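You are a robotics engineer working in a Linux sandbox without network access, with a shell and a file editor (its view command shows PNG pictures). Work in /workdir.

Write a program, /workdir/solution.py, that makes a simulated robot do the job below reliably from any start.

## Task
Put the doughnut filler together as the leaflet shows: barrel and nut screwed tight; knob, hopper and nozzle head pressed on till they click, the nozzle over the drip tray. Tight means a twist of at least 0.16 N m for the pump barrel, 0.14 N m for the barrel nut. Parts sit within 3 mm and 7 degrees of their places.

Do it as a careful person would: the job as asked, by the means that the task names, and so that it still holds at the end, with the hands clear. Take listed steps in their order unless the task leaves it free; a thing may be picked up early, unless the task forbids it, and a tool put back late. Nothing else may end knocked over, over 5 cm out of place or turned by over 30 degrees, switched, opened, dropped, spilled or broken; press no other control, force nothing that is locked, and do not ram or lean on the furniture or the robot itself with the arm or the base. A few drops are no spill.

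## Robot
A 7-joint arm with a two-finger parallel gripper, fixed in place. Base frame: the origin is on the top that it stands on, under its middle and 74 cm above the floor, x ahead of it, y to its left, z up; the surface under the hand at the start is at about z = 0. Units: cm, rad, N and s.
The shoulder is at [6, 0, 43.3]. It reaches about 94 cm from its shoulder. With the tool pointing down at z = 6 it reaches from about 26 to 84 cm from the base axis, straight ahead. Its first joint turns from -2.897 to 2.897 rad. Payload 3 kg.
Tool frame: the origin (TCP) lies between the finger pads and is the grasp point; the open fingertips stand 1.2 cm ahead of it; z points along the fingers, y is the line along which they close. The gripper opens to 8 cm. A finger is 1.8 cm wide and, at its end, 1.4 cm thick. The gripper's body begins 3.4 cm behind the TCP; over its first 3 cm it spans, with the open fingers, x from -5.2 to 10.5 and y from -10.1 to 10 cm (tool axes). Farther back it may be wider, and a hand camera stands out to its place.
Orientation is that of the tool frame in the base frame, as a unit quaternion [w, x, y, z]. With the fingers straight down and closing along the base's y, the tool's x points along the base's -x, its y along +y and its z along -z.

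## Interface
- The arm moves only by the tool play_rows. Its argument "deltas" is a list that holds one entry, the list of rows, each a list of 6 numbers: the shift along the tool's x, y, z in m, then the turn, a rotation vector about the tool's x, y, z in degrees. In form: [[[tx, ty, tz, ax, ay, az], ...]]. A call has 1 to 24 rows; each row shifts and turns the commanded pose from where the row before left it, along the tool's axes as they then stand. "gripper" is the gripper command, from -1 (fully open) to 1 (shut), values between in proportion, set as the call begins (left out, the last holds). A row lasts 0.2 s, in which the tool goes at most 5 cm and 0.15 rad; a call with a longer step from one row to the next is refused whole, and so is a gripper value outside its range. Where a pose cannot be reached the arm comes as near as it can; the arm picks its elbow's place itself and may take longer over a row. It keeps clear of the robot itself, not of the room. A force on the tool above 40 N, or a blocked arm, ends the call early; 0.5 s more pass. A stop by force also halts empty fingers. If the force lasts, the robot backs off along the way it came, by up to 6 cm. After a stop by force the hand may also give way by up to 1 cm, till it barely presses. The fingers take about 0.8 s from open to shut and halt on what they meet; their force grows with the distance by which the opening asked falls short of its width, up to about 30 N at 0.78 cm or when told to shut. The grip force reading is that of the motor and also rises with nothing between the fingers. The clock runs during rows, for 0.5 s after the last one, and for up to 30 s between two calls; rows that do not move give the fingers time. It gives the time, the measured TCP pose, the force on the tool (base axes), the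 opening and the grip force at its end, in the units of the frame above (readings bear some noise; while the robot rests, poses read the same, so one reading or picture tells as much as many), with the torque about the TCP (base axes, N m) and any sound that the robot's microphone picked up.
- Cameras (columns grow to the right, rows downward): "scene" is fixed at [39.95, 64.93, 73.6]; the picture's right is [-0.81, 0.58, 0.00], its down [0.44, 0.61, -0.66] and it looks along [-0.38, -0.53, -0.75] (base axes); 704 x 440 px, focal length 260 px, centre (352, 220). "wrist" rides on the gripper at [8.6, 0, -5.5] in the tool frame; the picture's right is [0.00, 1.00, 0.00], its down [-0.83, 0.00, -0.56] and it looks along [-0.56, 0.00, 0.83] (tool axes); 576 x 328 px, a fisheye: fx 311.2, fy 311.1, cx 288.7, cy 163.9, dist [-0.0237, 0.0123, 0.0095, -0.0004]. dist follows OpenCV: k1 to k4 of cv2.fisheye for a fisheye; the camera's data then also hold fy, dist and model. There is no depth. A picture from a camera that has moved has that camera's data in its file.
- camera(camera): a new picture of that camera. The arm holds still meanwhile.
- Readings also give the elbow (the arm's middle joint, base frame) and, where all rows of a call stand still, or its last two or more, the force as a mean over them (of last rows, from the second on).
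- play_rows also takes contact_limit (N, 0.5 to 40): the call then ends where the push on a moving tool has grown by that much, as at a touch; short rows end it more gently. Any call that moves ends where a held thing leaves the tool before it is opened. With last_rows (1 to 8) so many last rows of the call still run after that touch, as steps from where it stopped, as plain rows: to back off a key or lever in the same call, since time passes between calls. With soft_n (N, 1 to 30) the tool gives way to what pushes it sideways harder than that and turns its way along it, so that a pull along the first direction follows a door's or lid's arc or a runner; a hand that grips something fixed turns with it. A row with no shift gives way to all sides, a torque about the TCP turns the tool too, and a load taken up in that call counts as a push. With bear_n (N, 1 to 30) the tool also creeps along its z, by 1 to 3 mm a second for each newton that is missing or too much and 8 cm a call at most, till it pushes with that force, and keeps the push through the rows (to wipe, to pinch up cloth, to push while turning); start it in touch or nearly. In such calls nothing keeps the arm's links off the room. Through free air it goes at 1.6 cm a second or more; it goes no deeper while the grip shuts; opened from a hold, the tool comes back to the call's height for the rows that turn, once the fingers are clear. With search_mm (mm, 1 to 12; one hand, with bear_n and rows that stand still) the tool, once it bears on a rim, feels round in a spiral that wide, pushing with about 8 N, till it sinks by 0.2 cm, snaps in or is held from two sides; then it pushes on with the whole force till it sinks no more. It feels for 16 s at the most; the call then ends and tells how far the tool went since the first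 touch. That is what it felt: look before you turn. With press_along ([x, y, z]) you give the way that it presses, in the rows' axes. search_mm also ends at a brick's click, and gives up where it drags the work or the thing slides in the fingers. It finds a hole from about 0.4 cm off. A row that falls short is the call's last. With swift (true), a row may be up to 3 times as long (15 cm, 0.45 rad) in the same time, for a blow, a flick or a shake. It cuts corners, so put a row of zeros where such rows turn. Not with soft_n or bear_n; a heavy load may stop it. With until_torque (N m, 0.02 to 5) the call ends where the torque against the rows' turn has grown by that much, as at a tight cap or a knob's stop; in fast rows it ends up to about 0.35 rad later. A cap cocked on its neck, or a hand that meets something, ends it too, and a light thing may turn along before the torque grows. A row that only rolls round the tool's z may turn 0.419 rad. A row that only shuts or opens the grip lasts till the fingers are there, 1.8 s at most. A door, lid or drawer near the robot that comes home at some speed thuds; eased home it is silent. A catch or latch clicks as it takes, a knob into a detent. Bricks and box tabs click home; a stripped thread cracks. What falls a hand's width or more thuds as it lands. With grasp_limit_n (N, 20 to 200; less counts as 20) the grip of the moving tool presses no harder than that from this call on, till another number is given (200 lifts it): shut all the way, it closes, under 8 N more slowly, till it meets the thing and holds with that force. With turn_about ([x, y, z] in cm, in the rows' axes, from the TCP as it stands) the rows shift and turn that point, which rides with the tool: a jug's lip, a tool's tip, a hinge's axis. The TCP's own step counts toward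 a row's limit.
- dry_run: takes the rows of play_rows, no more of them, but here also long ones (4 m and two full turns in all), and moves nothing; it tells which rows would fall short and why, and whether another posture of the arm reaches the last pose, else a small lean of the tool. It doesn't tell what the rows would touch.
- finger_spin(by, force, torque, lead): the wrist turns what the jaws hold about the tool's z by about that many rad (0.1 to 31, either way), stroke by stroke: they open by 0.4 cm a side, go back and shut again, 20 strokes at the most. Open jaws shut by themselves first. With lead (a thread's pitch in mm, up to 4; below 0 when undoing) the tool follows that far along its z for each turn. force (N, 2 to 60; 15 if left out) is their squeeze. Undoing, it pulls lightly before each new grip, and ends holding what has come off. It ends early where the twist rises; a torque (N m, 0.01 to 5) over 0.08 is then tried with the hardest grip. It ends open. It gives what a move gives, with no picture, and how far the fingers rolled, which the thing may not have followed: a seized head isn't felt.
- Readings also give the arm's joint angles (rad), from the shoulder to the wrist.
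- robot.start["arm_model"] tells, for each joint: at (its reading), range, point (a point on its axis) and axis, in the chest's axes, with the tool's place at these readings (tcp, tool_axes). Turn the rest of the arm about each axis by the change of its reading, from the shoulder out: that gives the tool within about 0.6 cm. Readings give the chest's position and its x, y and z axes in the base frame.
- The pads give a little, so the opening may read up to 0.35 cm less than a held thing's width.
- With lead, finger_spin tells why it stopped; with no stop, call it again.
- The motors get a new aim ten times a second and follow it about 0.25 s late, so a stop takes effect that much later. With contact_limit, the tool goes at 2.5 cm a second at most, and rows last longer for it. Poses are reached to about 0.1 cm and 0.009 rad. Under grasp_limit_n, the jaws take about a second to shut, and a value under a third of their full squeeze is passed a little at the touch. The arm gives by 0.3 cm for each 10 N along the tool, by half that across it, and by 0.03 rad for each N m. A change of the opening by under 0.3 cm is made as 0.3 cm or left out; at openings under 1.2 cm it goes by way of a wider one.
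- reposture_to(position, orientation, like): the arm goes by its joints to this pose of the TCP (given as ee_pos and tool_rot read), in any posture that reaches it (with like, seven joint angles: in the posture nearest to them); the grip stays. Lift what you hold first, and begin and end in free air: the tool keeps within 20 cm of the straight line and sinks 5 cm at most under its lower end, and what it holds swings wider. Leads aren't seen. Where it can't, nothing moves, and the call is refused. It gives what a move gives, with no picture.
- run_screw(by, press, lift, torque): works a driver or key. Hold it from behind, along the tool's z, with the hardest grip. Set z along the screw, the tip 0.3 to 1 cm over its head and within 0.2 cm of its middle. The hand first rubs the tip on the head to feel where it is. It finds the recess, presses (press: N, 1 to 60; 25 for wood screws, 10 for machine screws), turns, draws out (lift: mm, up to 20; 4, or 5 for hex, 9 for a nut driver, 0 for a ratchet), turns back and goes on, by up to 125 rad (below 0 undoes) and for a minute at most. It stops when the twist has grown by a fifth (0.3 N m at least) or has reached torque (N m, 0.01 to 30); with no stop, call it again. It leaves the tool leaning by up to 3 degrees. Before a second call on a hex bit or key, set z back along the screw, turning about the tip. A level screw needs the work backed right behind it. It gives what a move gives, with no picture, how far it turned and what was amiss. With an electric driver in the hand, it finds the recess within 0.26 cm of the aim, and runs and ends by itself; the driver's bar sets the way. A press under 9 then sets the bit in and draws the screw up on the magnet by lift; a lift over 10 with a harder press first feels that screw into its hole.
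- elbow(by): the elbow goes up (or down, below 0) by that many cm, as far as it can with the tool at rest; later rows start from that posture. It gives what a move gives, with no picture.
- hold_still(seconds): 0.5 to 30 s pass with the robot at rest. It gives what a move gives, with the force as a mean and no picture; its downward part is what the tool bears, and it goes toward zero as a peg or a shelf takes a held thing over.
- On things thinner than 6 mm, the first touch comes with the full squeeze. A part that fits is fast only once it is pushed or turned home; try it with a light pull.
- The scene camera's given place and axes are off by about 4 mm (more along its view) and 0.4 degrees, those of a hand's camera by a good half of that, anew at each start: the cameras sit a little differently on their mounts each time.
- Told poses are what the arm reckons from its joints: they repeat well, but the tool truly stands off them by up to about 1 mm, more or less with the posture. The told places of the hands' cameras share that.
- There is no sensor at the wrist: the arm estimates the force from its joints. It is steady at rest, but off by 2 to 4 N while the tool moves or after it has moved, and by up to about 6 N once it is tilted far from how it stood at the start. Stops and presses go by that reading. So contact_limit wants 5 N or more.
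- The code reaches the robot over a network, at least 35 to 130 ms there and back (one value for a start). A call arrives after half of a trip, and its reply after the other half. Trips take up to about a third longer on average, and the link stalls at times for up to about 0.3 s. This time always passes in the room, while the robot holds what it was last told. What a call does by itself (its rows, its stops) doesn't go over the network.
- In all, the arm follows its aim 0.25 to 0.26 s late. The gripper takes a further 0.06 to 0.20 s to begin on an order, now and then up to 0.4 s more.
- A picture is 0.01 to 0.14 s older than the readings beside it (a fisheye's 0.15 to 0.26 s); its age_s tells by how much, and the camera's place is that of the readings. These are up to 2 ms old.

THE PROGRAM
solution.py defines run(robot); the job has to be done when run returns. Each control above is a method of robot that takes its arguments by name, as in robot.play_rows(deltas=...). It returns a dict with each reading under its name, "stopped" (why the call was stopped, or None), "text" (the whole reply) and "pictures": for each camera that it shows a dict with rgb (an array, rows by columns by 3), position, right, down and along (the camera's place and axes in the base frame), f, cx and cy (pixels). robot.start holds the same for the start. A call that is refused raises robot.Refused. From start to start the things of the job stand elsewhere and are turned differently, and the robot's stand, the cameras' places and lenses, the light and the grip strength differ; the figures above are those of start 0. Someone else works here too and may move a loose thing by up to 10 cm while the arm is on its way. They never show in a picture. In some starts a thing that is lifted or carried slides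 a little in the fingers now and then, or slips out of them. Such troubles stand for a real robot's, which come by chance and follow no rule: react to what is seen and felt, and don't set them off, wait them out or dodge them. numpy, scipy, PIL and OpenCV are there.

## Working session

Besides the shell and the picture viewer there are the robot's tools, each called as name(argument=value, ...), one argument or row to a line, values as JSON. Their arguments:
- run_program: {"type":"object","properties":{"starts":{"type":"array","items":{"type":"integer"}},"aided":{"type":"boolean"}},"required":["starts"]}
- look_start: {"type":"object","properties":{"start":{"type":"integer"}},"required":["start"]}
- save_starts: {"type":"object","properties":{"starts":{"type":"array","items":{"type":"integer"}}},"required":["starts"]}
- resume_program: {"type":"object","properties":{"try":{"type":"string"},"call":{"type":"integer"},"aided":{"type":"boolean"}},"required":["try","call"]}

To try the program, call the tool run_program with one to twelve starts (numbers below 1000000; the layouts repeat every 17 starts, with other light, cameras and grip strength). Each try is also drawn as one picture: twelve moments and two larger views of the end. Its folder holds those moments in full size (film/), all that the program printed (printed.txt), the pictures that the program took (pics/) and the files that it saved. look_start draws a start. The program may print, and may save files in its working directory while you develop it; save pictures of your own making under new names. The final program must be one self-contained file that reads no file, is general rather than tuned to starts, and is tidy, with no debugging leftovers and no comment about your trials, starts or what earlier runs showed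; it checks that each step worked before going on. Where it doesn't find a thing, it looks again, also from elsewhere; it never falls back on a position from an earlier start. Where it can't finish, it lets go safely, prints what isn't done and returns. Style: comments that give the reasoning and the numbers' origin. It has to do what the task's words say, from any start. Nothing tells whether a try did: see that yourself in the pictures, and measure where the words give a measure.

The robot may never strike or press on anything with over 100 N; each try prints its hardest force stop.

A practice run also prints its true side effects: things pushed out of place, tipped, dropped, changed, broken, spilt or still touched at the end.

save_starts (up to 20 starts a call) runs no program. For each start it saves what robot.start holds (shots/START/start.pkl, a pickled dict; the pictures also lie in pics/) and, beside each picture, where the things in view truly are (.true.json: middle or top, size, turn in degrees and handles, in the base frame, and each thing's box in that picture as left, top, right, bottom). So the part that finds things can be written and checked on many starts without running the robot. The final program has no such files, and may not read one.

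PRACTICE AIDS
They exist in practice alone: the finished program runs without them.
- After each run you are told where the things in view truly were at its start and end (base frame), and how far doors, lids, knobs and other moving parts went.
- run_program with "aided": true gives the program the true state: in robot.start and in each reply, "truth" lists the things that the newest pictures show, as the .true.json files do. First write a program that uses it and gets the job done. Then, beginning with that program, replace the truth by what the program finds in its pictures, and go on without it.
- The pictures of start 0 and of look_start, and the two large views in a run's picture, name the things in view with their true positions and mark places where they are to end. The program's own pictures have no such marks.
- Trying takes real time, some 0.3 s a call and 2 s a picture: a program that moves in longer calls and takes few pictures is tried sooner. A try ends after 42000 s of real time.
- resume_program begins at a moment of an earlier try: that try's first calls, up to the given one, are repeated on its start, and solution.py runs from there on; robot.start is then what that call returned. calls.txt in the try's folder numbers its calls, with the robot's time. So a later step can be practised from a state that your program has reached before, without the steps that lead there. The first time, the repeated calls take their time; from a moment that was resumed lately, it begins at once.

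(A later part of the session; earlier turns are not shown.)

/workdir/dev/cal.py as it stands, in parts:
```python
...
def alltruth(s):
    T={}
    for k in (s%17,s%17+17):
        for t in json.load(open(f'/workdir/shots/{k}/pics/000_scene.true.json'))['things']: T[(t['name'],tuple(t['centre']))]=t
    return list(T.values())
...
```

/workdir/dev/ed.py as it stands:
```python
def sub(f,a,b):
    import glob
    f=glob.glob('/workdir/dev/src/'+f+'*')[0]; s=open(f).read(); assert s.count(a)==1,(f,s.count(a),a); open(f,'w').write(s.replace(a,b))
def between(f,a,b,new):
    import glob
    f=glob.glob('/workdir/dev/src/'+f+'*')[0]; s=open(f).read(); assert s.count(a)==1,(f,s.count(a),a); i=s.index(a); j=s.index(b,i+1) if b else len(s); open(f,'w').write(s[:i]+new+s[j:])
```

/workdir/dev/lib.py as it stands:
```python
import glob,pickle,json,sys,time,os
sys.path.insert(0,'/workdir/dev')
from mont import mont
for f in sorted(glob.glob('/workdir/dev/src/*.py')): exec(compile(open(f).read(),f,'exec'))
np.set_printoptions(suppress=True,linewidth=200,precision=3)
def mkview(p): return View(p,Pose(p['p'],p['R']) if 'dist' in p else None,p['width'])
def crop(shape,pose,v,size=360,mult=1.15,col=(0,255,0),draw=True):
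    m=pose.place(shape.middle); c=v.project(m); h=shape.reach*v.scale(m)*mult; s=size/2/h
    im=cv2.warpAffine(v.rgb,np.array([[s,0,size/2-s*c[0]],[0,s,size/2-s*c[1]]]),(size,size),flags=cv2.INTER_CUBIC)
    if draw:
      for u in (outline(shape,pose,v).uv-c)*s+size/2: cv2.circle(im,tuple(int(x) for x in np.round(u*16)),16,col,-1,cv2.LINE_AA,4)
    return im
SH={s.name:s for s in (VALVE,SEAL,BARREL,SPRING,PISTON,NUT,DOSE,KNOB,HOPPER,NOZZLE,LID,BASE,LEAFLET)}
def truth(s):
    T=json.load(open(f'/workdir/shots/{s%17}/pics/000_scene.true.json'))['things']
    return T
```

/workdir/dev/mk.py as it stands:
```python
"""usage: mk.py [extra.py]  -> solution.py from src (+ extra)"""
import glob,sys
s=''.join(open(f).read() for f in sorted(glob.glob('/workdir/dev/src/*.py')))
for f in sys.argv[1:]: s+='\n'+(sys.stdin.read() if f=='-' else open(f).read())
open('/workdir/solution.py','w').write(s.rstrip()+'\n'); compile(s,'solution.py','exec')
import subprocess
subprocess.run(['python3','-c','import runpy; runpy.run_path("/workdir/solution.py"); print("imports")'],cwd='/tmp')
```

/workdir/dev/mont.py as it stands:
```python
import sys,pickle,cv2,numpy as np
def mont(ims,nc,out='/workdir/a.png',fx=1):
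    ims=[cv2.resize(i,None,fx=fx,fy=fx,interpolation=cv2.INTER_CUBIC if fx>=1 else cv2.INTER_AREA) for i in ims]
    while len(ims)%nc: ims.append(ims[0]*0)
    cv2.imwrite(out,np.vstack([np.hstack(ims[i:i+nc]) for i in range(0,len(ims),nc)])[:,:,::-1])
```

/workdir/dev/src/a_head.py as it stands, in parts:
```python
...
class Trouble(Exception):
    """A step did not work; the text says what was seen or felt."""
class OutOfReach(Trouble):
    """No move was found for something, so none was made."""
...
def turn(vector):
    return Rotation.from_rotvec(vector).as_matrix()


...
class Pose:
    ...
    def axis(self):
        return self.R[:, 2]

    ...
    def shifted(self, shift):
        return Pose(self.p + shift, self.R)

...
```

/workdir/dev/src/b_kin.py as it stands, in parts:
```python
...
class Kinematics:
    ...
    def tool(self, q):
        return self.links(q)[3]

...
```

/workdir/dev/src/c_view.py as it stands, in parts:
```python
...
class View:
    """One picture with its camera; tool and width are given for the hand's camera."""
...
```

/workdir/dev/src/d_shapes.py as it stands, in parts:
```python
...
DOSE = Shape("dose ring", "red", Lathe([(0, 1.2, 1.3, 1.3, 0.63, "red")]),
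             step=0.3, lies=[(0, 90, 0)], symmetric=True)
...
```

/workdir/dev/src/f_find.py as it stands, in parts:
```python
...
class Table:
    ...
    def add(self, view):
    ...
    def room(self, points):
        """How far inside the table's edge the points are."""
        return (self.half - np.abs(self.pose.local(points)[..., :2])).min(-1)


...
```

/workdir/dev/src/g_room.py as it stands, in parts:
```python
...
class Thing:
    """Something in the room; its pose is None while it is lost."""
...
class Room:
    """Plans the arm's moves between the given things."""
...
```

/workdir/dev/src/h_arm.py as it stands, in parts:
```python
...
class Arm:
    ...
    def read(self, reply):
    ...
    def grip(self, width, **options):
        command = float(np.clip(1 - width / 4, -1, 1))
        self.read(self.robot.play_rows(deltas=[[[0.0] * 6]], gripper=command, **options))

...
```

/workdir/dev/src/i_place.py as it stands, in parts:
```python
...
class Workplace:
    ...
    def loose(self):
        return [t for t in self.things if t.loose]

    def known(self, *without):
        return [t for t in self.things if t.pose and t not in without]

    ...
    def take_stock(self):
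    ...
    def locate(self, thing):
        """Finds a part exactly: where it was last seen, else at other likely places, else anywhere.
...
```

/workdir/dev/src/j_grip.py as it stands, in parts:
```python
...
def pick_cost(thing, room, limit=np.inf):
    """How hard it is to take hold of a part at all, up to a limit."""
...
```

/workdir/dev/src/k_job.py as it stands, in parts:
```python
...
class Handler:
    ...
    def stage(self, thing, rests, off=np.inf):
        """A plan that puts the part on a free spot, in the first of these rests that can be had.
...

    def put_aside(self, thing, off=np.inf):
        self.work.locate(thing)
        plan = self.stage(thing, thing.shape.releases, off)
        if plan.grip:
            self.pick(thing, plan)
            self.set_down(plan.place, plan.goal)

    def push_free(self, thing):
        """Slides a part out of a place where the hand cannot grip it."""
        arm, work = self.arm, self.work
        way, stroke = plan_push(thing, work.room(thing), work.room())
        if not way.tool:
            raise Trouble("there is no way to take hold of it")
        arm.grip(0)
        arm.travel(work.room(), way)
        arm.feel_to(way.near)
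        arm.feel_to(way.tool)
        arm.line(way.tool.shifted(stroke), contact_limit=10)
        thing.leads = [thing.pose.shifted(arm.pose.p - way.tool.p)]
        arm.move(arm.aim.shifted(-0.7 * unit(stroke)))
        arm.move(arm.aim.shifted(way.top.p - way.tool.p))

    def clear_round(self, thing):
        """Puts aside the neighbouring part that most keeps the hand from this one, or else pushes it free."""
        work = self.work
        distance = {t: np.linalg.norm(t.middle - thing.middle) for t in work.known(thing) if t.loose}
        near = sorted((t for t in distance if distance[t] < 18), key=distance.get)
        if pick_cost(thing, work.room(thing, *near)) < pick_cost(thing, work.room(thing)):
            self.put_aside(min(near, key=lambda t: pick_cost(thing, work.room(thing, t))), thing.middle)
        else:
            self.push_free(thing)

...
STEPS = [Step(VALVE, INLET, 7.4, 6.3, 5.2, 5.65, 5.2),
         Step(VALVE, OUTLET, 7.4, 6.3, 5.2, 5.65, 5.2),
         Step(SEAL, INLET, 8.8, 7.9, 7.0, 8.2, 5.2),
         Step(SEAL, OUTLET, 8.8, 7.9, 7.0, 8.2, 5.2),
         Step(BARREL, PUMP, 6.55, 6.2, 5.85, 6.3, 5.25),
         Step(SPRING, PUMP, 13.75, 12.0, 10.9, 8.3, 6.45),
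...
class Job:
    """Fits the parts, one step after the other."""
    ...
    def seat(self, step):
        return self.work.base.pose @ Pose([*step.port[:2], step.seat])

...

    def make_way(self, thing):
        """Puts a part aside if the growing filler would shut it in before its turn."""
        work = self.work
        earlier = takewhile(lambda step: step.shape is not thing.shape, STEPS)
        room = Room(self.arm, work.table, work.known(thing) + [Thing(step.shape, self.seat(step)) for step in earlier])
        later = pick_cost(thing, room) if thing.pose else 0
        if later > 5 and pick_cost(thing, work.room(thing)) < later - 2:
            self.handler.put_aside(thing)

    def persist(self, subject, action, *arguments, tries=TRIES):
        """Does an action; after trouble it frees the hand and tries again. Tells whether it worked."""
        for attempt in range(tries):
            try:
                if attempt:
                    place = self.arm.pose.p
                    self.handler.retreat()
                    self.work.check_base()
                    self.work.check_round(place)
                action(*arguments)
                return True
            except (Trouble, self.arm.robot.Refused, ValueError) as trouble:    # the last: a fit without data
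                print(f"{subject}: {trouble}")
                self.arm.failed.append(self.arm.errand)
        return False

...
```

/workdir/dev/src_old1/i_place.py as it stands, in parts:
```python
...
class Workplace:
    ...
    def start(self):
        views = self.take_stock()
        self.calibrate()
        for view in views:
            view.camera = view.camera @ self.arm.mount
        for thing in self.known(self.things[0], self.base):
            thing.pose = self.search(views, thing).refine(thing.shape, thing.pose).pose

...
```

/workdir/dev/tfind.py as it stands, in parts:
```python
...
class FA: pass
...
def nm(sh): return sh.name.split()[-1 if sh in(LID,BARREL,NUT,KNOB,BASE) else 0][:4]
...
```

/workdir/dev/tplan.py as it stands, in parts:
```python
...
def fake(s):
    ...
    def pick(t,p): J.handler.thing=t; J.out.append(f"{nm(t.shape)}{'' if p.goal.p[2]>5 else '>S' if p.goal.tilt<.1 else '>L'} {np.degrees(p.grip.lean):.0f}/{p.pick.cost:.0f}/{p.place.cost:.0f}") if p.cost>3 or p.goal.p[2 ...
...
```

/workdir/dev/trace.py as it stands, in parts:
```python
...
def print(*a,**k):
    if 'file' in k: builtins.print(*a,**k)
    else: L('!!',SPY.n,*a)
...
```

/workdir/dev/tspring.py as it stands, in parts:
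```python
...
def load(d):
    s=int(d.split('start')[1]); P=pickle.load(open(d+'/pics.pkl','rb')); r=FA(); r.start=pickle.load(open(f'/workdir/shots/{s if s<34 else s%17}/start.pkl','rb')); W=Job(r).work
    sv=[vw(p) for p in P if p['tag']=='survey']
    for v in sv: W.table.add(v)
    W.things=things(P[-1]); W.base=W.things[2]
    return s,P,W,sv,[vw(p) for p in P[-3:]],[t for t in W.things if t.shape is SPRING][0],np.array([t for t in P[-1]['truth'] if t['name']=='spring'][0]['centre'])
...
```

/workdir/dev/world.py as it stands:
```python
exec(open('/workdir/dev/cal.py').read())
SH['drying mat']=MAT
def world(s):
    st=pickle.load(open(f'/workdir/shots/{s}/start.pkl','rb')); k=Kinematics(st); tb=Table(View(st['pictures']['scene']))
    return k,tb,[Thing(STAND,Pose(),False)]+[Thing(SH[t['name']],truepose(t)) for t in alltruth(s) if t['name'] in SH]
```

```bash
cd /workdir && ls shots | tr '\n' ' '; ls -d runs/*start{0,17,34,51,102,119,204,306,408,425,1700,510} 2>/dev/null | tr '\n' ' '; echo; sed -n 186,215p dev/src/d_shapes.py; cat dev/cal.py | head -30
```

```text
0 1 10 11 12 13 14 15 16 17 1700 170013 18 19 2 20 21 22 23 24 25 26 27 28 29 3 30 31 32 33 4 45 47 5 510 6 7 8 9 runs/008_start0 runs/020_start0 runs/021_start0 runs/022_start17 runs/023_start17 runs/024_start17 runs/039_start102 runs/049_start204 runs/053_start306 runs/059_start408 runs/060_start408 runs/065_start408 runs/071_start425 runs/073_start510 
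                      (4.1, 4.6, 2.13, 1.62, 0, "steel")]),
               Lathe([(2.0, 7.85, 0.36, 0.26, 0, "steel")], Pose([0, 0, 3.6], turn(EX * np.pi / 2))),
               lies=[(30, 0, 0), (0, 90, 0), (0, -90, 0), (0, 180, 0)])
LID = Shape("hopper lid", "pale",
            Lathe([(0, 0.8, 4.65, 4.65, 0, "white"), (0.8, 1.1, 5.2, 5.2, 0, "white"),
                   (1.1, 3.3, 1.0, 1.0, 0, "white")]))

DECK, STUB_TOP = 5.2, 7.4       # the tops of the base's block and of its two valve stubs
INLET, PUMP, OUTLET = (np.array([x, 3.5, DECK]) for x in (-8.6, 2.0, 10.0))
BASE = Shape("filler base", "pale",
             Block([-13.47, -7.97, 0.8], [13.47, 7.97, 1.18], "steel"),
             Block([-12.44, 0.07, 1.18], [12.44, 6.93, DECK], "steel"),
             Block([6.7, -7.45, 1.18], [13.3, -0.8, 2.15], "black"),
             Lathe([(0, 2.2, 1.5, 1.5, 0.87, "steel")], Pose(INLET)),
             Lathe([(0, 1.35, 1.3, 1.3, 0.46, "steel")], Pose(PUMP)),
             Lathe([(0, 2.2, 1.5, 1.5, 0.87, "steel")], Pose(OUTLET)), step=0.8)
LEAFLET = Shape("leaflet", "pale",
                Block([-21, 0, 0], [21, 0.3, 30.2], "white", Pose([0, -9.65, 0.2], turn(-EX * 0.52))),
                Block([-21, -9.4, 0], [21, 9.65, 0.2], "white"), step=1.2)
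MAT = Shape("drying mat", "dark", Block([-12.5, -13.5, 0], [12.5, 13.5, 0.5], "rubber"), step=1.2)
# The robot's own stand in the base frame: plate, pedestal, the column under the shoulder (as wide
# as the robot takes it to be), and the camera pole on the plate's corner.
PLATE = Block([-21, -13.5, 7.3], [14.2, 21.5, 10], "black")
STAND = Shape("stand", "black", PLATE,
              Lathe([(0, 7.5, 12.5, 12.5, 0, "steel"), (7.5, 20, 10, 10, 0, "white")]),
              Lathe([(10, 13, 7.5, 9.5, 0, "white"), (13, 45, 9.5, 9.5, 0, "white")], Pose([6, 0, 0])),
              Lathe([(10, 12, 4.5, 4.5, 0, "black"), (12, 75, 2.6, 2.6, 0, "black")], Pose([-17.5, 17, 0])),
              step=1.5)


exec(open('/workdir/dev/lib.py').read())
def alltruth(s):
    T={}
    for k in (s%17,s%17+17):
        for t in json.load(open(f'/workdir/shots/{k}/pics/000_scene.true.json'))['things']: T[(t['name'],tuple(t['centre']))]=t
    return list(T.values())
def truebase(s):
    b=[t for t in alltruth(s) if t['name']=='filler base'][0]; return Pose([*b['centre'][:2],0],turn(EZ*np.radians(b['yaw'])))
def load(d):
    s=int(d.split('start')[1]); P=pickle.load(open(d+'/pics.pkl','rb')); V={}
    for p in P: V.setdefault(p['tag'],[]).append(mkview(p))
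    B=truebase(s); M=Pose()
    for reach in (.6,.2):
        (B,),m=fit_together([Sighting(BASE,B,V['base'],[.5,.5,.02,1e-4,1e-4,.02])],reach,[.3]*3+[.006]*3); M=M@m
        for vs in V.values():
            for v in vs: v.camera=v.camera@m
    return s,V,B,M
def truepose(t):
    sh=SH[t['name']]; R=turn(EZ*np.radians(t['yaw']))@turn(EY*np.radians(t['tilt']))
    return Pose(np.array(t['centre'])-R@((sh.cloud.min(0)+sh.cloud.max(0))/2),R)
def load(d):
    s=int(d.split('start')[1]); P=pickle.load(open(d+'/pics.pkl','rb')); V={}
    for p in P: V.setdefault(p['tag'],[]).append(mkview(p))
    parts={}
    for tag,vs in V.items():
        n=tag.rstrip('0123456789')
        if n in SH:
            aim=vs[0].camera.place([0,0,21]); t=min([t for t in alltruth(s) if t['name']==n],key=lambda t:np.linalg.norm(aim-t['centre']))
            if t['tilt']==0 or n=='pump barrel': parts[tag]=[SH[n],truepose(t),vs,truepose(t)]
    M=Pose(); use=[p for p in parts.values() if p[0] in(SEAL,DOSE,LID,VALVE,PISTON)]
```

```bash
cd /workdir && cat > dev/t510.py <<'E'
exec(open('/workdir/dev/tplan.py').read().split("if __name__")[0])
for s in (0,17,510):
    T=json.load(open(f'/workdir/shots/{s}/pics/000_scene.true.json'))['things']
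    print(s,[(t['name'],t['centre'],t['yaw']) for t in T if t['name'] in('dose ring','filler base')])
J=fake(510); W=J.work
t=[t for t in W.loose() if t.shape is DOSE][0]; p0=t.pose
earlier=list(takewhile(lambda step: step.shape is not DOSE, STEPS))
for d in ([0,0],[.1,0],[-.1,0],[-.2,0],[.2,0],[0,.2],[0,-.2]):
    t.pose=p0.shifted([*d,0])
    late=Room(J.arm,W.table,W.known(t)+[Thing(s.shape,J.seat(s)) for s in earlier])
    t0=time.time(); a=pick_cost(t,W.room(t)); b=pick_cost(t,late)
    pl=J.handler.stage(t,DOSE.releases)
    print(d,round(a,1),round(b,1),round(pl.cost,1),pl.grip and (round(np.degrees(pl.grip.lean)),pl.grip.opening,pl.grip.aside,pl.pick.tool.axis.round(2),pl.pick.tool.R[:,0].round(2)),'%.0fs'%(time.time()-t0))
E
python3 dev/t510.py; ./cl 073_start510 1 110
```

```text
p1.3 R3.1 R2.6 c R1.9 c R1.8 c R1.7 [10]c R1.7 c R1.8 c R1.9 c R2.2 c R1.6 [20]c R2.2 c R1.5 c R4.1 R2.2 c R3.2 R2.4 [30]c R1.8 c R2.0 R1.4 c R2.7 R1.5 c R6.5 [40]R2.1 c R5.6 c R3.6 c R3.8 R1.0 c R5.2 [50]c R5.0 c R20.7 c R2.2 c R2.2 c p3.6 [60]R5.2 c p4.4 c p1.9 p1.5 c p2.1 R5.0 c [70]p1.5 p2.7 p2.4 p1.0 p2.0 R4.2 R1.6 c R1.8 R2.0 [80]c R3.7 c p2.1 R3.6 c p4.4 c p1.9 p1.3 [90]c p2.0 R1.8 c p1.1 p4.4 p1.0 p1.3 R1.1 c [100]R4.5 c R2.0 c R2.2 c R4.5 c p2.2 R4.2 [110]cTraceback (most recent call last):
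  File "/workdir/dev/t510.py", line 1, in <module>
    exec(open('/workdir/dev/tplan.py').read().split("if __name__")[0])
    ~~~~^^^^^^^^^^^^^^^^^^^^^^^^^^^^^^^^^^^^^^^^^^^^^^^^^^^^^^^^^^^^^^
  File "<string>", line 1
    exec(open('/workdir/dev/tfind.py').read().split("
                                                    ^
SyntaxError: unterminated string literal (detected at line 1)
```

```bash
cd /workdir && sed -i '1s/.*/exec(open("\/workdir\/dev\/tplan.py").read().split("\\nif __name")[0])/' dev/t510.py && python3 dev/t510.py
```

```text
0 [('filler base', [29.6, 12.7, 3.7], -89.0), ('dose ring', [16.4, 9.0, 0.6], -38.0)]
17 [('filler base', [29.6, 12.7, 3.7], -89.0), ('dose ring', [16.4, 9.0, 0.6], -38.0)]
510 [('filler base', [29.6, 12.7, 3.7], -89.0), ('dose ring', [16.4, 9.0, 0.6], -38.0)]Traceback (most recent call last):
  File "/workdir/dev/t510.py", line 5, in <module>
    J=fake(510); W=J.work
  File "<string>", line 3, in fake
  File "<string>", line 4, in world
TypeError: Table.__init__() missing 1 required positional argument: 'hand'
```

```bash
cd /workdir && sed -i "s/Table(View(st\['pictures'\]\['scene'\]))/Table(View(st['pictures']['scene']),np.array(st['ee_pos']))/" dev/world.py && python3 dev/t510.py; python3 - <<'E'
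import pickle
for s in (0,17,510,1700):
    st=pickle.load(open(f'/workdir/shots/{s}/start.pkl','rb')); print(s,st['chest position'],st['ee_pos'])
E
```

```text
0 [('filler base', [29.6, 12.7, 3.7], -89.0), ('dose ring', [16.4, 9.0, 0.6], -38.0)]
17 [('filler base', [29.6, 12.7, 3.7], -89.0), ('dose ring', [16.4, 9.0, 0.6], -38.0)]
510 [('filler base', [29.6, 12.7, 3.7], -89.0), ('dose ring', [16.4, 9.0, 0.6], -38.0)]
[0, 0] 13.3 inf 13.6 (-37, 8.0, np.float64(2.102199394247351), array([-0.6 ,  0.08, -0.8 ]), array([-0.79,  0.11,  0.6 ])) 7s
[0.1, 0] 13.3 inf 13.6 (-37, 8.0, np.float64(2.102199394247351), array([-0.6 ,  0.08, -0.8 ]), array([-0.79,  0.11,  0.6 ])) 7s
[-0.1, 0] 13.4 inf 13.7 (-37, 8.0, np.float64(2.102199394247351), array([-0.6 ,  0.08, -0.8 ]), array([-0.79,  0.11,  0.6 ])) 7s
[-0.2, 0] 13.5 inf 13.8 (-37, 8.0, np.float64(2.102199394247351), array([-0.6 ,  0.08, -0.8 ]), array([-0.79,  0.11,  0.6 ])) 7s
[0.2, 0] 13.2 inf 13.5 (-37, 8.0, np.float64(2.102199394247351), array([-0.6 ,  0.08, -0.8 ]), array([-0.79,  0.11,  0.6 ])) 7s
[0, 0.2] 11.1 inf 11.7 (-41, np.float64(4.395601211505297), 0.0, array([-0.65,  0.09, -0.75]), array([-0.75,  0.11,  0.66])) 7s
[0, -0.2] 13.4 inf 13.7 (-37, 8.0, np.float64(2.102199394247351), array([-0.6 ,  0.08, -0.8 ]), array([-0.79,  0.11,  0.6 ])) 7s
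0 [-0.0, -0.02, 43.31] [54.4, -13.06, 25.77]
17 [-0.01, 0.0, 43.28] [34.27, 34.34, 32.08]
510 [-0.0, 0.02, 43.3] [35.78, 32.78, 26.96]
1700 [-0.0, -0.0, 43.28] [39.55, 28.78, 26.13]
```

```bash
cd /workdir && ./pv 073_start510 54 56 58 61 63 66
```

```text
188 189
54 [38, -2, 18] [0.2, 0.6, -0.7]
56 [55, 5, 18] [-0.6, 0.3, -0.7]
58 [52, 23, 18] [-0.4, -0.5, -0.7]
61 [35, 7, 21] [0.5, 0.3, -0.8]
63 [35, 7, 12] [0.5, 0.3, -0.8]
66 [35, 7, 9] [0.5, 0.3, -0.8]
```

View /workdir/a.png

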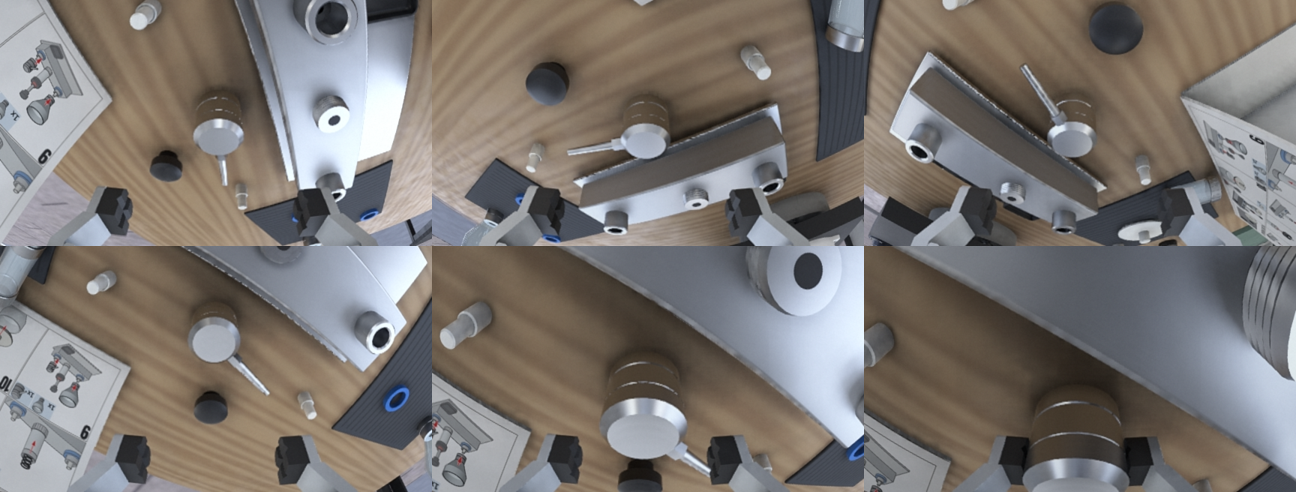

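```bash
cd /workdir && sed -n 1,60p dev/src/c_view.py | grep -n -A22 "class View"; ls runs/073_start510/pics | head -5; cat runs/073_start510/pics/001_wrist.json | cut -c1-500; sed -n 1,12p dev/tfind.py | cut -c1-220; cat dev/lib.py | cut -c1-200 | head -20
```

```text
000_scene.json
000_scene.png
000_wrist.json
000_wrist.png
005_wrist.json
exec(open('/workdir/dev/world.py').read())
class FA: pass
def wp(d):
    s=int(d.split('start')[1]); st=pickle.load(open(f'/workdir/shots/{s%17}/start.pkl','rb')); a=FA(); a.robot=FA(); a.robot.start=st; a.kinematics=Kinematics(st); a.held=None; return s,Workplace(a),pickle.load(open(d+'/
def nm(sh): return sh.name.split()[-1 if sh in(LID,BARREL,NUT,KNOB,BASE) else 0][:4]
if __name__=='__main__':
  for d in sys.argv[1:]:
    s,W,P=wp(d); t0=time.time(); out=[]
    vs=[mkview(p) for p in P[:24] if p['tag'] in('in','out','survey')]
    for v in vs: W.table.add(v)
    for th in W.things[1:]:
        sh=th.shape; S=W.search(vs,th); F=S.find(sh)
import glob,pickle,json,sys,time,os
sys.path.insert(0,'/workdir/dev')
from mont import mont
for f in sorted(glob.glob('/workdir/dev/src/*.py')): exec(compile(open(f).read(),f,'exec'))
np.set_printoptions(suppress=True,linewidth=200,precision=3)
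def mkview(p): return View(p,Pose(p['p'],p['R']) if 'dist' in p else None,p['width'])
def crop(shape,pose,v,size=360,mult=1.15,col=(0,255,0),draw=True):
    m=pose.place(shape.middle); c=v.project(m); h=shape.reach*v.scale(m)*mult; s=size/2/h
    im=cv2.warpAffine(v.rgb,np.array([[s,0,size/2-s*c[0]],[0,s,size/2-s*c[1]]]),(size,size),flags=cv2.INTER_CUBIC)
    if draw:
      for u in (outline(shape,pose,v).uv-c)*s+size/2: cv2.circle(im,tuple(int(x) for x in np.round(u*16)),16,col,-1,cv2.LINE_AA,4)
    return im
SH={s.name:s for s in (VALVE,SEAL,BARREL,SPRING,PISTON,NUT,DOSE,KNOB,HOPPER,NOZZLE,LID,BASE,LEAFLET)}
def truth(s):
    T=json.load(open(f'/workdir/shots/{s%17}/pics/000_scene.true.json'))['things']
    return Tcat: runs/073_start510/pics/001_wrist.json: No such file or directory
```

```bash
cd /workdir && grep -A26 "^class View" dev/src/c_view.py; cat runs/073_start510/pics/005_wrist.json | tr -d ' \n' | cut -c1-500; echo; grep -A75 "^class Search" dev/src/f_find.py
```

```text
class View:
    """One picture with its camera; tool and width are given for the hand's camera."""

    def __init__(self, picture, tool=None, width=8.0):
        self.rgb = np.asarray(picture["rgb"])
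        axes = np.array([picture["right"], picture["down"], picture["along"]]).T
        self.camera = Pose(picture["position"], turn(turn_vector(axes)))
        self.focal = np.array([picture["f"], picture.get("fy", picture["f"])])
        self.centre = np.array([picture["cx"], picture["cy"]])
        self.fisheye = picture.get("dist")
        self.screens = []       # things that may stand in the line of sight
        self.open = np.zeros(self.rgb.shape[:2], np.float32)     # 1 where the room is seen
        self.open[2:-2, 2:-2] = 1
        if tool is not None:
            for corners in box_corners(finger_boxes(width) + [[-0.12] * 3, [0.12] * 3]):
                outline = cv2.convexHull(self.project(tool.place(corners)).round().astype(np.int32))
                cv2.fillConvexPoly(self.open, outline, 0)
        # Edges are sought in brightness and in hue; wood grain has hardly any in hue.
        mix = np.array([[1 / 3, 1 / 3, 1 / 3], [0.7, 0, -0.7], [0.35, -0.7, 0.35]], np.float32)
        channels = blur(self.rgb, 0.6) @ mix.T
        gx, gy = (cv2.Sobel(channels, -1, *order, scale=1 / 8) for order in ((1, 0), (0, 1)))
        self.tensor = np.dstack([(gx * gx).sum(2), (gx * gy).sum(2), (gy * gy).sum(2)]) * self.open[..., None]
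        self.level = blur(channels[..., 0], 4) + 25
        self.colours = colour_classes(self.rgb)

    def pixels(self, local):
        """Pixel places of points given in the camera's frame."""
{"position":[5.93,-29.85,41.02],"right":[1.0,0.0032,0.0022],"down":[0.0029,-0.9953,0.0967],"along":[0.0024,-0.0967,-0.9953],"f":311.2,"cx":288.7,"cy":163.9,"fy":311.1,"dist":[-0.0237,0.0123,0.0095,-0.0004],"model":"fisheye","age_s":0.215}

class Search:
    """Looks for shapes in what the views show of the table beside the things already known."""

    def __init__(self, views, table, known):
        self.views, self.table = views, table
        self.unclaimed = {v: v.open * v.region([table.border], convex=False) for v in views}
        for shape, pose in known:
            self.claim(shape, pose)

    def claim(self, shape, pose):
        for view in self.views:
            margin = min(8, 1 + 0.3 * view.scale(pose.place(shape.middle)))
            self.unclaimed[view] = self.unclaimed[view] * (1 - grown(view.silhouette(shape, pose), margin))

    def colour_at(self, colour, points):
        """How much of this colour the views agree on at the points: high inside a thing."""
        total = np.zeros(points.shape[:-1] + (2,))
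        for view, mask in self.unclaimed.items():
            total += sample(np.dstack([view.colours[colour] * mask, mask]), view.project(points))
        return total[..., 0] / (total[..., 1] + 0.2)

    def guesses(self, shape, near, radius):
        """Resting poses in which the shape is filled with its colour, with little of it around."""
        cell = max(0.4, shape.reach / 11)
        pad = shape.reach + 5 * cell + 1
        plane = grid(near - radius - pad, near + radius + pad, cell)
        inside = (self.table.room(plane) > 1) & (np.linalg.norm((plane - near)[..., :2], axis=-1) < radius)
        inside &= np.linalg.norm(plane, axis=-1) < 100 + shape.reach    # the arm's reach: nothing farther matters
        tinted = np.zeros(inside.shape, bool)
        coarse = inside & (np.indices(inside.shape) % 2 == 0).all(0)
        tinted[coarse] = self.colour_at(shape.colour, plane[coarse] + EZ * min(4, shape.height * 0.6)) > 0.25
        spots = np.argwhere(inside & (grown(tinted, 4) > 0))
        if not len(spots):
            return []
        layers = (np.arange(2 * shape.reach // SLICE + 1) + 0.6) * SLICE
        layers = layers[layers < max(np.ptp(shape.cloud @ R[2]) for R in shape.rests) + SLICE]
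        volume, needed = np.zeros(inside.shape + layers.shape, np.float32), grown(tinted, pad / cell + 4) > 0
        volume[needed] = self.colour_at(shape.colour, plane[needed][:, None] + EZ * layers[:, None])
        poses = []
        for rest in shape.rests:
            core, halo = self.stencil(shape, rest, cell)
            yaws = [0.0] if shape.round and abs(rest[2, 2]) > 0.99 else spaced(0, 2 * np.pi, 2 * cell / shape.reach)
            scores = []
            for yaw in yaws:
                means = []
                for points in (core, halo):
                    cells = np.floor(points @ turn(EZ * yaw).T / [cell, cell, SLICE] + [0.5, 0.5, 0]).astype(int)
                    steps = np.array(volume.strides) // volume.itemsize
                    means.append(volume.ravel()[(spots @ steps[:2])[:, None] + cells @ steps].mean(1))
                scores.append(means[0] - means[1])
            scores, places = np.array(scores), plane[tuple(spots.T)]
            floor = max(0.06, 0.4 * scores.max())
            for _ in range(5 if len(yaws) == 1 else 8):
                i, j = np.unravel_index(scores.argmax(), scores.shape)
                if scores[i, j] < floor:
                    break
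                poses.append(shape.resting(turn(EZ * yaws[i]) @ rest, places[j] + 0.25 * EZ * (shape.reach < 10)))
                scores[np.ix_(np.abs(wrap(yaws - np.float64(yaws[i]))) < 0.7,
                              np.linalg.norm(places - places[j], axis=1) < 4 * cell)] = 0
        return poses

    @staticmethod
    def stencil(shape, rest, cell):
        """Points in a resting shape, and points beside it."""
        chance = np.random.default_rng(0)
        body = shape.resting(rest, np.zeros(3)).place(shape.cloud)
        coloured = (shape.materials != "black") | (shape.colour == "black")
        halo = chance.choice(body, 1500) + heading(chance.uniform(0, 2 * np.pi, 1500)) * (0.4 + 2 * cell)
        halo = halo[cKDTree(body[:, :2]).query(halo[:, :2])[0] > 2 * cell]
        halo = np.vstack([halo[:60], body[~coloured][::12]])
        return chance.choice(body[coloured], 80) * [0.85, 0.85, 0.95], halo

    def showing(self, shape, pose, most=5):
        """The nearest views that show most of the shape."""
        points = pose.place(shape.cloud[::7])
        share = {view: sample(view.open if shape.reach > 10 else mask, view.project(points)).mean()
```

```bash
cd /workdir && cat > dev/tstock.py <<'E'
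"""tstock.py RUNDIR... : replays take_stock from a plain run's pictures, then shows make_way's numbers"""
exec(open("/workdir/dev/tplan.py").read().split("\nif __name")[0])
from PIL import Image
def pic(f):
    p=json.load(open(f[:-3]+'json')); p['rgb']=np.array(Image.open(f).convert('RGB')); return p
def stock(d):
    s=int(d.split('start')[1]); st=dict(pickle.load(open(f'/workdir/shots/{s%17}/start.pkl','rb'))); st['pictures']=dict(st['pictures'],scene=pic(d+'/pics/000_scene.png'))
    r=FA(); r.start=st; J=Job(r); A,W=J.arm,J.work
    fs=iter(sorted(glob.glob(d+'/pics/*_wrist.png'),key=lambda f:int(os.path.basename(f).split('_')[0]))[1:])
    nxt=[None]
    def peek():
        nxt[0]=nxt[0] or pic(next(fs)); return View(nxt[0]).camera@A.camera.inverse
    def look():
        A.pose=A.aim=peek(); v=View(nxt[0],A.pose,8.0); nxt[0]=None; v.camera=v.camera@A.mount; return v
    def survey():
        vs=[]
        while abs(peek().p[2]-32)<.4: vs.append(look()); W.table.add(vs[-1])
        J.views=vs; return vs
    A.look=look; A.rise=lambda *a:1; W.survey=survey; W.look_at=lambda *a,**k:look()
    W.take_stock(); return s,J
def later(J,t):
    W=J.work; return Room(J.arm,W.table,W.known(t)+[Thing(s.shape,J.seat(s)) for s in takewhile(lambda step: step.shape is not t.shape, STEPS)])
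if __name__=='__main__':
  for d in sys.argv[1:]:
    s,J=stock(d); W=J.work; out=[]
    for t in W.loose():
        tr=min([x for x in alltruth(s) if x['name']==t.shape.name],key=lambda x:np.linalg.norm(t.middle-x['centre']),default=None)
        b=pick_cost(t,later(J,t))
        if b>5: out.append(f"{nm(t.shape)} now {pick_cost(t,W.room(t)):.1f} later {b:.1f} off {(t.middle-tr['centre']).round(2) if tr else '?'} tilt {np.degrees(t.pose.tilt):.0f}")
    print(s,s%17,' | '.join(out),flush=True)
E
python3 dev/tstock.py runs/073_start510; nproc
```

```text
510 0 dose now inf later inf off [-0.17 -0.16 -0.19] tilt 7 | nozz now 2.7 later inf off [-0.34 -2.89  0.07] tilt 13
2
```

```bash
cd /workdir && (ls -d runs/072_* runs/073_* | grep -v 510 | OMP_NUM_THREADS=1 xargs -P2 -n4 timeout 560 python3 dev/tstock.py 2>&1 | cut -c1-330 | tail -30)
```

```text
500 7 barr now 5.1 later 5.1 off [ 0.15 -0.23 -0.17] tilt 90
504 11 valv now 9.0 later 9.0 off [ 0.01  0.05 -0.58] tilt 177
501 8 barr now 6.6 later 6.6 off [-0.14 -0.15  0.17] tilt 92
505 12 barr now 9.3 later 9.3 off [ 0.05 -0.3  -0.07] tilt 91 | valv now 6.2 later 6.2 off [ 0.12  0.09 -0.03] tilt 91
502 9 
506 13 hopp now 11.7 later 11.7 off [-0.06  0.09  0.29] tilt 70 | valv now 8.2 later 8.2 off [ 0.11  0.04 -0.51] tilt 178
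503 10 barr now 6.8 later 6.8 off [-0.19 -0.06  0.06] tilt 90
507 14 barr now 14.3 later 14.3 off [-0.43  0.   -0.09] tilt 93 | nozz now 2.4 later 5.5 off [-2.51  1.39  0.25] tilt 15 | valv now 6.4 later 6.4 off [-0.03 -0.01  0.19] tilt 1
513 3 
508 15 
514 4 
509 16 valv now 7.4 later 7.4 off [-0.14 -0.16  0.22] tilt 91
515 5 barr now 6.5 later 6.5 off [-0.09 -0.01  0.06] tilt 89 | dose now 5.9 later 7.0 off [ 0.01 -0.02  0.27] tilt 3
511 1 
516 6 barr now 5.4 later 5.4 off [-0.05 -0.13 -0.06] tilt 90 | valv now 16.4 later 16.4 off [-0.   -0.07  0.15] tilt 90
512 2 barr now 6.1 later 6.1 off [-0.08 -0.05  0.14] tilt 90
```

```bash
cd /workdir && ./cl 073_start507 130 290; cat dev/trace.py | cut -c1-220; cat sm | cut -c1-260
```

```text
[130]c p1.8 R3.7 c p4.5 c p1.8 p1.2 c p2.0 [140]R1.4 c p1.2 p4.2 p1.0 p1.3 R5.5 c R2.1 c [150]R3.8 R1.7 c R2.4 c R4.9 c p1.7 R2.5 c [160]p4.4 c p1.9 p1.1 c p2.1 R2.7 R6.4 c p1.1 [170]p1.5 p1.3 p1.3 p1.2 p1.0 p1.1 R1.8 c R2.0 c [180]p1.6 R4.8 p1.6 p5.3 p1.9 p1.2 p1.3 R3.8 c R4.8 [190]R2.5 c R2.6 c p2.3 R2.4 c p4.4 c p1.8 [200]p1.4 c p2.0 c p1.0 p0.8 R1.6 c R1.9 c [210]R2.9 c R2.9 c R2.4 R2.8 c R3.9 R3.0 c [220]p2.8 R2.2 c p4.4 c p1.8 p1.2 c p2.0 R1.7 [230]R3.1 R3.1 c p1.1 p1.6 p1.2 p1.6 p1.2 p0.9 p1.1 [240]R3.0 c R4.6 c p1.5 R2.5 p1.7 p5.4 p1.8 p1.1 [250]p1.5 R2.9 R2.4 R2.4 c R4.6 R4.0 c R1.3 c [260]p6.8 R3.5 R2.5 R1.9 c p4.4 c p1.8 p1.7 c [270]p2.0 R2.7 R5.0 c p1.9 p1.0 p2.3 p1.0 p1.9 R2.0 [280]c R2.2 c R3.3 c R3.1 c R5.0 c R2.2 [290]c
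import sys,traceback,builtins
JOB=None
def print(*a,**k):
    if 'file' in k: builtins.print(*a,**k)
    else: L('!!',SPY.n,*a)
def after(cls,name,fn):
    f=getattr(cls,name)
    def g(s,*a,**k):
        o=f(s,*a,**k); fn(s,o,*a,**k); return o
    setattr(cls,name,g)
def TT(shape,pose):
    o=[t for t in SPY.truth if t['name']==shape.name]
    if not o or pose is None: return 'T-'
    c=pose.place((shape.cloud.min(0)+shape.cloud.max(0))/2); t=min(o,key=lambda t:np.linalg.norm(c-t['centre'])); return f"err{c-t['centre']} tilt{np.degrees(pose.tilt):.0f}/{t['tilt']}"
def _look(s,o):
    fr=sys._getframe(2); names=[]
    while fr and len(names)<4:
        if fr.f_code.co_name not in('g','<listcomp>'): names.append(fr.f_code.co_name)
        fr=fr.f_back
    PICS[-1].update(tag=names[names[0]=='look_at'],step=SPY.step,mount=(s.mount.p,s.mount.R),held=s.held and (s.held.shape.name,s.held.pose.p,s.held.pose.R),things=[(t.shape.name,t.pose and (t.pose.p,t.pose.R),t.loose) f
after(Arm,'look',_look)
after(Workplace,'measure_base',lambda s,o:L('base',TT(BASE,s.base.pose),np.degrees(bearing(s.base.pose.R[:,0])).round(1),'mount',s.arm.mount.p))
after(Workplace,'identify',lambda s,o,th,v:L('ident doubt',*[t.shape.name for t in o]))
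after(Workplace,'inspect',lambda s,o,t,g,again=0:L(' insp',SPY.n,len(PICS)-1,t.shape.name,f'{o.score:.2f}',o.pose and o.pose.place(t.shape.middle),TT(t.shape,o.pose)))
def _sh(s,o,v,t,*a,**k):
    p=fit(t.shape,t.pose,v,[0.3,0.3,0.01,0.003,0.003,0.02],.4); L('  shows',len(PICS)-1,t.shape.name,o,f'{edge_match(t.shape,p,v):.2f} {p.gap(t.pose)[0]:.2f}',TT(t.shape,t.pose))
after(Workplace,'shows',_sh)
after(Workplace,'sight_on',lambda s,o,t,seat,h:L('  sight',len(PICS)-1,t.shape.name,'%.2f %.2f'%o,TT(t.shape,seat)))
after(Handler,'pick',lambda s,o,t,p:L(' pick',SPY.n,f'lean{np.degrees(np.pi-p.grip.tool.tilt):.0f} cost {p.grip.cost:.1f} {p.pick.cost:.1f} {p.place.cost:.1f} w{s.arm.width} to',p.goal.p))
after(Handler,'check_hold',lambda s,o,v:L('  hand',len(PICS)-1,TT(s.arm.held.shape,s.arm.pose@s.arm.held.pose)))
after(Arm,'bear',lambda s,o,*a,**k:k and L('  feel',SPY.n,SPY.o['ee_pos'],SPY.o.get('the tool went since the first touch')))
after(Job,'press',lambda s,o,*a,**k:L('  press',SPY.n,f'{o:.2f}',s.arm.heard))
after(Job,'nut_stroke',lambda s,o,*a:L('  stroke',SPY.n,len(o[1]),f'{o[0].cost:.1f}'))
_g=Arm.grip
def nutyaw(s,w,**k):
    t=s.twist; _g(s,w,**k)
    if w==6.2 and JOB.turned>THREAD-.4: L('  nut %.1f drop %.2f'%(JOB.turned-THREAD,t-s.twist),*[x['yaw'] for x in SPY.r.camera(camera='wrist').get('truth') or [] if x['name'] in('barrel nut','pump barrel','filler base')
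Arm.grip=nutyaw
_rel=Handler.release
def rel(s,*a): L('  rel',SPY.n,(s.arm.pose@s.arm.held.pose).p,SPY.o['contact_force'],s.arm.heard); return _rel(s,*a)
Handler.release=rel
_fp=Job.fit_part
def fp(s,step,*a): SPY.step=[i for i,x in enumerate(STEPS) if x is step][0]; L('==',SPY.n,step.shape.name,SPY.o['clock']); return _fp(s,step,*a)
Job.fit_part=fp
_ji=Job.__init__
def ji(s,r):
    global JOB
    JOB=s; _ji(s,r)
Job.__init__=ji
def job(r):
    r.step=-1
    try: RUN(r); L('END',len(JOB.work.fitted),r.n,r.o['clock'])
    except Exception: L('CRASH',traceback.format_exc()[-900:])
#!/bin/bash
for d in /workdir/runs/$1*; do echo -n "$(basename $d): "; grep -A12 CRASH $d/log.txt;  grep -E '^!!|END|feel' $d/log.txt | cut -c1-150 | sed 's/, /,/g; s/^ *//' | tr '\n' '|'; echo; done
```

```bash
cd /workdir && cp -r dev/src dev/src_v2 && python3 - <<'E'
exec(open('dev/ed.py').read())
between('k_','    def make_way(self, thing):','    def persist(','''    def make_way(self, thing):
        """Puts a part aside if the growing filler would shut it in before its turn."""
        work = self.work
        earlier = takewhile(lambda step: step.shape is not thing.shape, STEPS)
        built = [Thing(step.shape, self.seat(step)) for step in earlier]

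        def cost_later():
            return pick_cost(thing, Room(self.arm, work.table, work.known(thing) + built))

        if not built or not thing.pose or cost_later() < 3:
            return
        for _ in range(3):
            work.locate(thing)      # the look from afar errs by 0.5 cm, too much to judge a tight place by
            cost_now = pick_cost(thing, work.room(thing))
            if cost_now < np.inf:
                if cost_later() > max(5, cost_now + 2):
                    self.handler.put_aside(thing)
                return
            try:
                self.handler.clear_round(thing)
            except OutOfReach:      # by its turn the earlier parts will be out of the way
                return

''')
sub('k_','''    def put_aside(self, thing, off=np.inf):
        self.work.locate(thing)
''','''    def put_aside(self, thing, off=np.inf):
''')
sub('k_','''            self.put_aside(min(near, key=lambda t: pick_cost(thing, work.room(thing, t))), thing.middle)
''','''            neighbour = min(near, key=lambda t: pick_cost(thing, work.room(thing, t)))
            work.locate(neighbour)
            self.put_aside(neighbour, thing.middle)
''')
sub('k_','raise Trouble("there is no way to take hold of it")','raise OutOfReach("there is no way to take hold of it")')
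E
grep -n "put_aside" dev/src/*.py | cut -c1-120; python3 dev/mk.py dev/dbg.py dev/trace.py; ./cl 073_start507 290 655 | sed 's/ c / /g; s/R[0-2]\.[0-9] //g'
```

```text
dev/src/k_job.py:107:    def put_aside(self, thing, off=np.inf):
dev/src/k_job.py:136:            self.put_aside(neighbour, thing.middle)
dev/src/k_job.py:414:                    self.handler.put_aside(thing)
imports
[290]c p3.3 R6.1 p4.4 p1.8 p1.7 [300]p2.0 R5.6 p1.9 p0.9 p2.5 p0.9 p1.9 [310]c R3.3 p2.9 p4.4 [320]p1.9 p1.1 p2.0 R3.3 p1.4 p2.7 p1.0 p1.4 [330]R5.2 p1.8 p1.6 S84.2 p1.2 [340]p1.0 R4.1 [350]R3.4 p1.9 R5.2 p4.4 p1.8 p1.7 [360]p2.0 p0.9 p4.5 p1.0 p1.1 [370]R4.8 R3.7 R4.0 p2.2 [380]c p4.4 p1.8 p1.0 p2.0 R4.3 [390]p1.0 p4.2 p0.9 p1.2 [400]R3.7 p2.3 R3.2 p4.3 [410]p1.8 p1.5 p2.0 R3.4 p1.0 p5.3 p3.3 [420]p0.9 p1.6 R5.1 p2.8 R6.2 [430]p1.7 p1.6 p5.2 p0.9 p5.2 p1.3 p5.2 p0.9 p5.2 p1.5 [440]p5.2 p1.1 p5.2 p1.5 p5.2 p1.1 p5.3 p1.6 p5.1 p1.4 [450]p5.1 p1.4 p5.1 p1.6 p5.2 p1.3 p5.2 p1.8 p5.1 p1.6 [460]p5.2 p1.3 p5.2 p1.5 p1.4 p1.4 p1.3 p1.4 p1.0 p1.4 [470]p1.0 p1.5 p1.7 p1.3 p1.3 p1.6 p1.8 p1.4 p1.4 p1.5 [480]p1.6 p1.4 p1.5 p1.0 R5.2 R3.3 [490]R4.0 p2.4 R4.6 p4.2 [500]c p1.8 p1.5 p1.8 R3.6 p0.9 p5.2 [510]p0.9 p1.2 R3.8 [520]R4.9 R4.0 p2.6 R4.3 p4.4 [530]c p1.9 p1.6 p2.0 p1.0 [540]p2.9 p2.2 p2.0 p1.2 R4.7 R3.6 [550]c R3.1 p2.4 [560]p4.2 p1.9 p1.1 p2.0 R4.2 p1.2 p4.4 [570]p1.0 p1.3 p2.7 R5.0 p1.6 p3.7 [580]p2.0 p0.9 p1.0 p1.6 p3.8 p1.2 p0.9 [590]c R3.4 p3.4 R4.5 p4.2 [600]c p1.9 p1.7 p1.8 R4.3 [610]p1.2 p4.1 p2.1 p1.8 p2.2 [620]R3.7 R5.4 R3.4 R4.6 [630]c p1.8 p4.2 p1.9 p1.1 p2.0 [640]R3.3 p0.9 p3.0 p0.9 p1.2 [650]c p1.8 p0.8
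```

run_program(
  starts=[510,507,500],
  aided=true,
)

```text
start 510: the program ran to its end; ended at 1240 s after 647 calls; force stops 0; side effects: none; picture: runs/075_start510/film.png
truly, at the start (base frame, cm): filler base middle [29.6, 12.7, 3.7], turned -89.0 degrees; valve middle [44.1, 26.5, 1.8], turned -100.0 degrees; seal ring middle [35.6, 40.0, 1.0], turned 20.0 degrees; valve middle [43.8, 0.7, 1.8], turned 179.0 degrees; seal ring middle [19.8, 51.6, 1.0], turned -80.0 degrees; hopper lid middle [33.6, -19.9, 2.2], turned -157.0 degrees; spring middle [16.1, -27.4, 2.6], turned 137.0 degrees; piston middle [23.7, -26.2, 5.0], turned 27.0 degrees; dose ring middle [16.4, 9.0, 0.6], turned -38.0 degrees; hopper middle [34.2, 56.0, 6.0], turned -93.0 degrees; nozzle head middle [43.1, 14.7, 2.3], turned 166.0 degrees; pump barrel middle [46.7, -9.8, 2.4], turned -22.0 degrees; barrel nut middle [32.3, -37.9, 0.8], turned -85.0 degrees; pump knob middle [50.6, 17.0, 1.5], turned -158.0 degrees; drying mat middle [30.5, 45.3, 0.3], turned -80.0 degrees
truly, at the end (base frame, cm): filler base middle [29.6, 12.7, 3.7], turned -89.0 degrees; seal ring middle [33.1, 21.5, 5.7], turned 49.0 degrees; seal ring middle [33.2, 2.9, 5.7], turned -5.0 degrees; hopper lid middle [33.0, 21.5, 18.1], turned -97.0 degrees; spring middle [33.2, 11.0, 9.0], turned -102.0 degrees; piston middle [33.2, 10.9, 16.0], turned 102.0 degrees; dose ring middle [33.2, 10.9, 14.9], turned -22.0 degrees; hopper middle [33.0, 21.5, 11.6], turned -168.0 degrees; nozzle head middle [30.4, 3.0, 8.4], turned -90.0 degrees; pump barrel middle [33.1, 10.9, 9.5], turned -19.0 degrees; barrel nut middle [33.1, 10.9, 13.5], turned -27.0 degrees; pump knob middle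 [33.2, 10.9, 21.0], turned 158.0 degrees; drying mat middle [30.5, 45.3, 0.3], turned -80.0 degrees

start 507: the program ran to its end; ended at 1330 s after 682 calls; force stops 0; side effects: none; picture: runs/075_start507/film.png
truly, at the start (base frame, cm): filler base middle [21.9, 23.3, 3.7], turned -45.0 degrees; valve middle [16.7, 8.0, 1.8], turned -57.0 degrees; seal ring middle [-9.9, 60.1, 0.5], turned -128.0 degrees; valve middle [41.3, 23.9, 1.8], turned 45.0 degrees; seal ring middle [-19.7, 44.9, 0.5], turned -168.0 degrees; hopper lid middle [39.9, 9.8, 2.2], turned 164.0 degrees; spring middle [21.3, 40.5, 2.6], turned 124.0 degrees; piston middle [47.6, -17.8, 4.5], turned 64.0 degrees; dose ring middle [35.5, -1.0, 1.1], turned -46.0 degrees; hopper middle [7.8, 59.0, 6.0], turned -64.0 degrees; nozzle head middle [34.2, 30.2, 2.3], turned 66.0 degrees; pump barrel middle [18.1, -9.8, 2.0], turned 59.0 degrees; barrel nut middle [46.5, -1.0, 1.3], turned -49.0 degrees; pump knob middle [35.7, 42.3, 1.5], turned 165.0 degrees; leaflet middle [60.4, 26.3, 13.3], turned -45.0 degrees; drying mat middle [44.9, 3.9, 0.3], turned -45.0 degrees
truly, at the end (base frame, cm): filler base middle [22.0, 23.3, 3.7], turned -45.0 degrees; seal ring middle [18.2, 32.0, 5.7], turned 113.0 degrees; seal ring middle [31.4, 18.9, 5.7], turned -135.0 degrees; hopper lid middle [18.2, 32.0, 18.1], turned -121.0 degrees; piston middle [25.7, 24.6, 16.0], turned 149.0 degrees; dose ring middle [25.7, 24.6, 14.9], turned -16.0 degrees; hopper middle [18.2, 32.0, 11.6], turned -94.0 degrees; nozzle head middle [29.4, 16.8, 8.4], turned -44.0 degrees; pump barrel middle [25.7, 24.5, 9.5], turned 141.0 degrees; barrel nut middle [25.7, 24.5, 13.5], turned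 -2.0 degrees; pump knob middle [25.7, 24.6, 21.0], turned 90.0 degrees; drying mat middle [2.5, 46.3, 0.3], turned -45.0 degrees; leaflet middle [60.4, 26.3, 13.3], turned -45.0 degrees

start 500: the program ran to its end; ended at 1235 s after 659 calls; force stops 0; side effects: none; picture: runs/075_start500/film.png
truly, at the start (base frame, cm): filler base middle [46.7, -1.4, 3.7], turned -45.0 degrees; valve middle [23.3, 43.0, 1.8], turned -143.0 degrees; seal ring middle [52.8, 13.2, 0.5], turned -85.0 degrees; valve middle [66.0, -32.5, 2.3], turned 9.0 degrees; seal ring middle [7.6, 30.7, 0.5], turned -137.0 degrees; hopper lid middle [76.5, -27.7, 2.2], turned 131.0 degrees; spring middle [60.6, 7.6, 2.6], turned -89.0 degrees; piston middle [55.2, -39.9, 4.5], turned -61.0 degrees; dose ring middle [37.6, -9.9, 0.6], turned -21.0 degrees; hopper middle [33.2, 23.0, 6.0], turned -27.0 degrees; nozzle head middle [57.2, 26.9, 2.3], turned -136.0 degrees; pump barrel middle [64.2, -9.6, 2.5], turned -122.0 degrees; barrel nut middle [66.0, -22.2, 1.3], turned -86.0 degrees; pump knob middle [38.8, 33.1, 1.5], turned 89.0 degrees; drying mat middle [26.2, 19.4, 0.3], turned -48.0 degrees
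truly, at the end (base frame, cm): filler base middle [46.7, -1.4, 3.7], turned -45.0 degrees; seal ring middle [43.0, 7.3, 5.7], turned -87.0 degrees; seal ring middle [56.2, -5.9, 5.7], turned 135.0 degrees; hopper lid middle [42.9, 7.3, 18.1], turned -64.0 degrees; spring middle [50.5, -0.2, 9.0], turned 120.0 degrees; piston middle [50.5, -0.2, 16.0], turned -105.0 degrees; dose ring middle [50.4, -0.2, 14.9], turned -67.0 degrees; hopper middle [42.9, 7.3, 11.6], turned -73.0 degrees; nozzle head middle [54.1, -7.9, 8.5], turned -45.0 degrees; pump barrel middle [50.4, -0.2, 9.5], turned 19.0 degrees; barrel nut middle [50.4, -0.2, 13.5], turned -16.0 degrees; pump knob middle [50.5, -0.2, 21.0], turned -15.0 degrees; drying mat middle [26.2, 19.4, 0.3], turned -48.0 degrees
```

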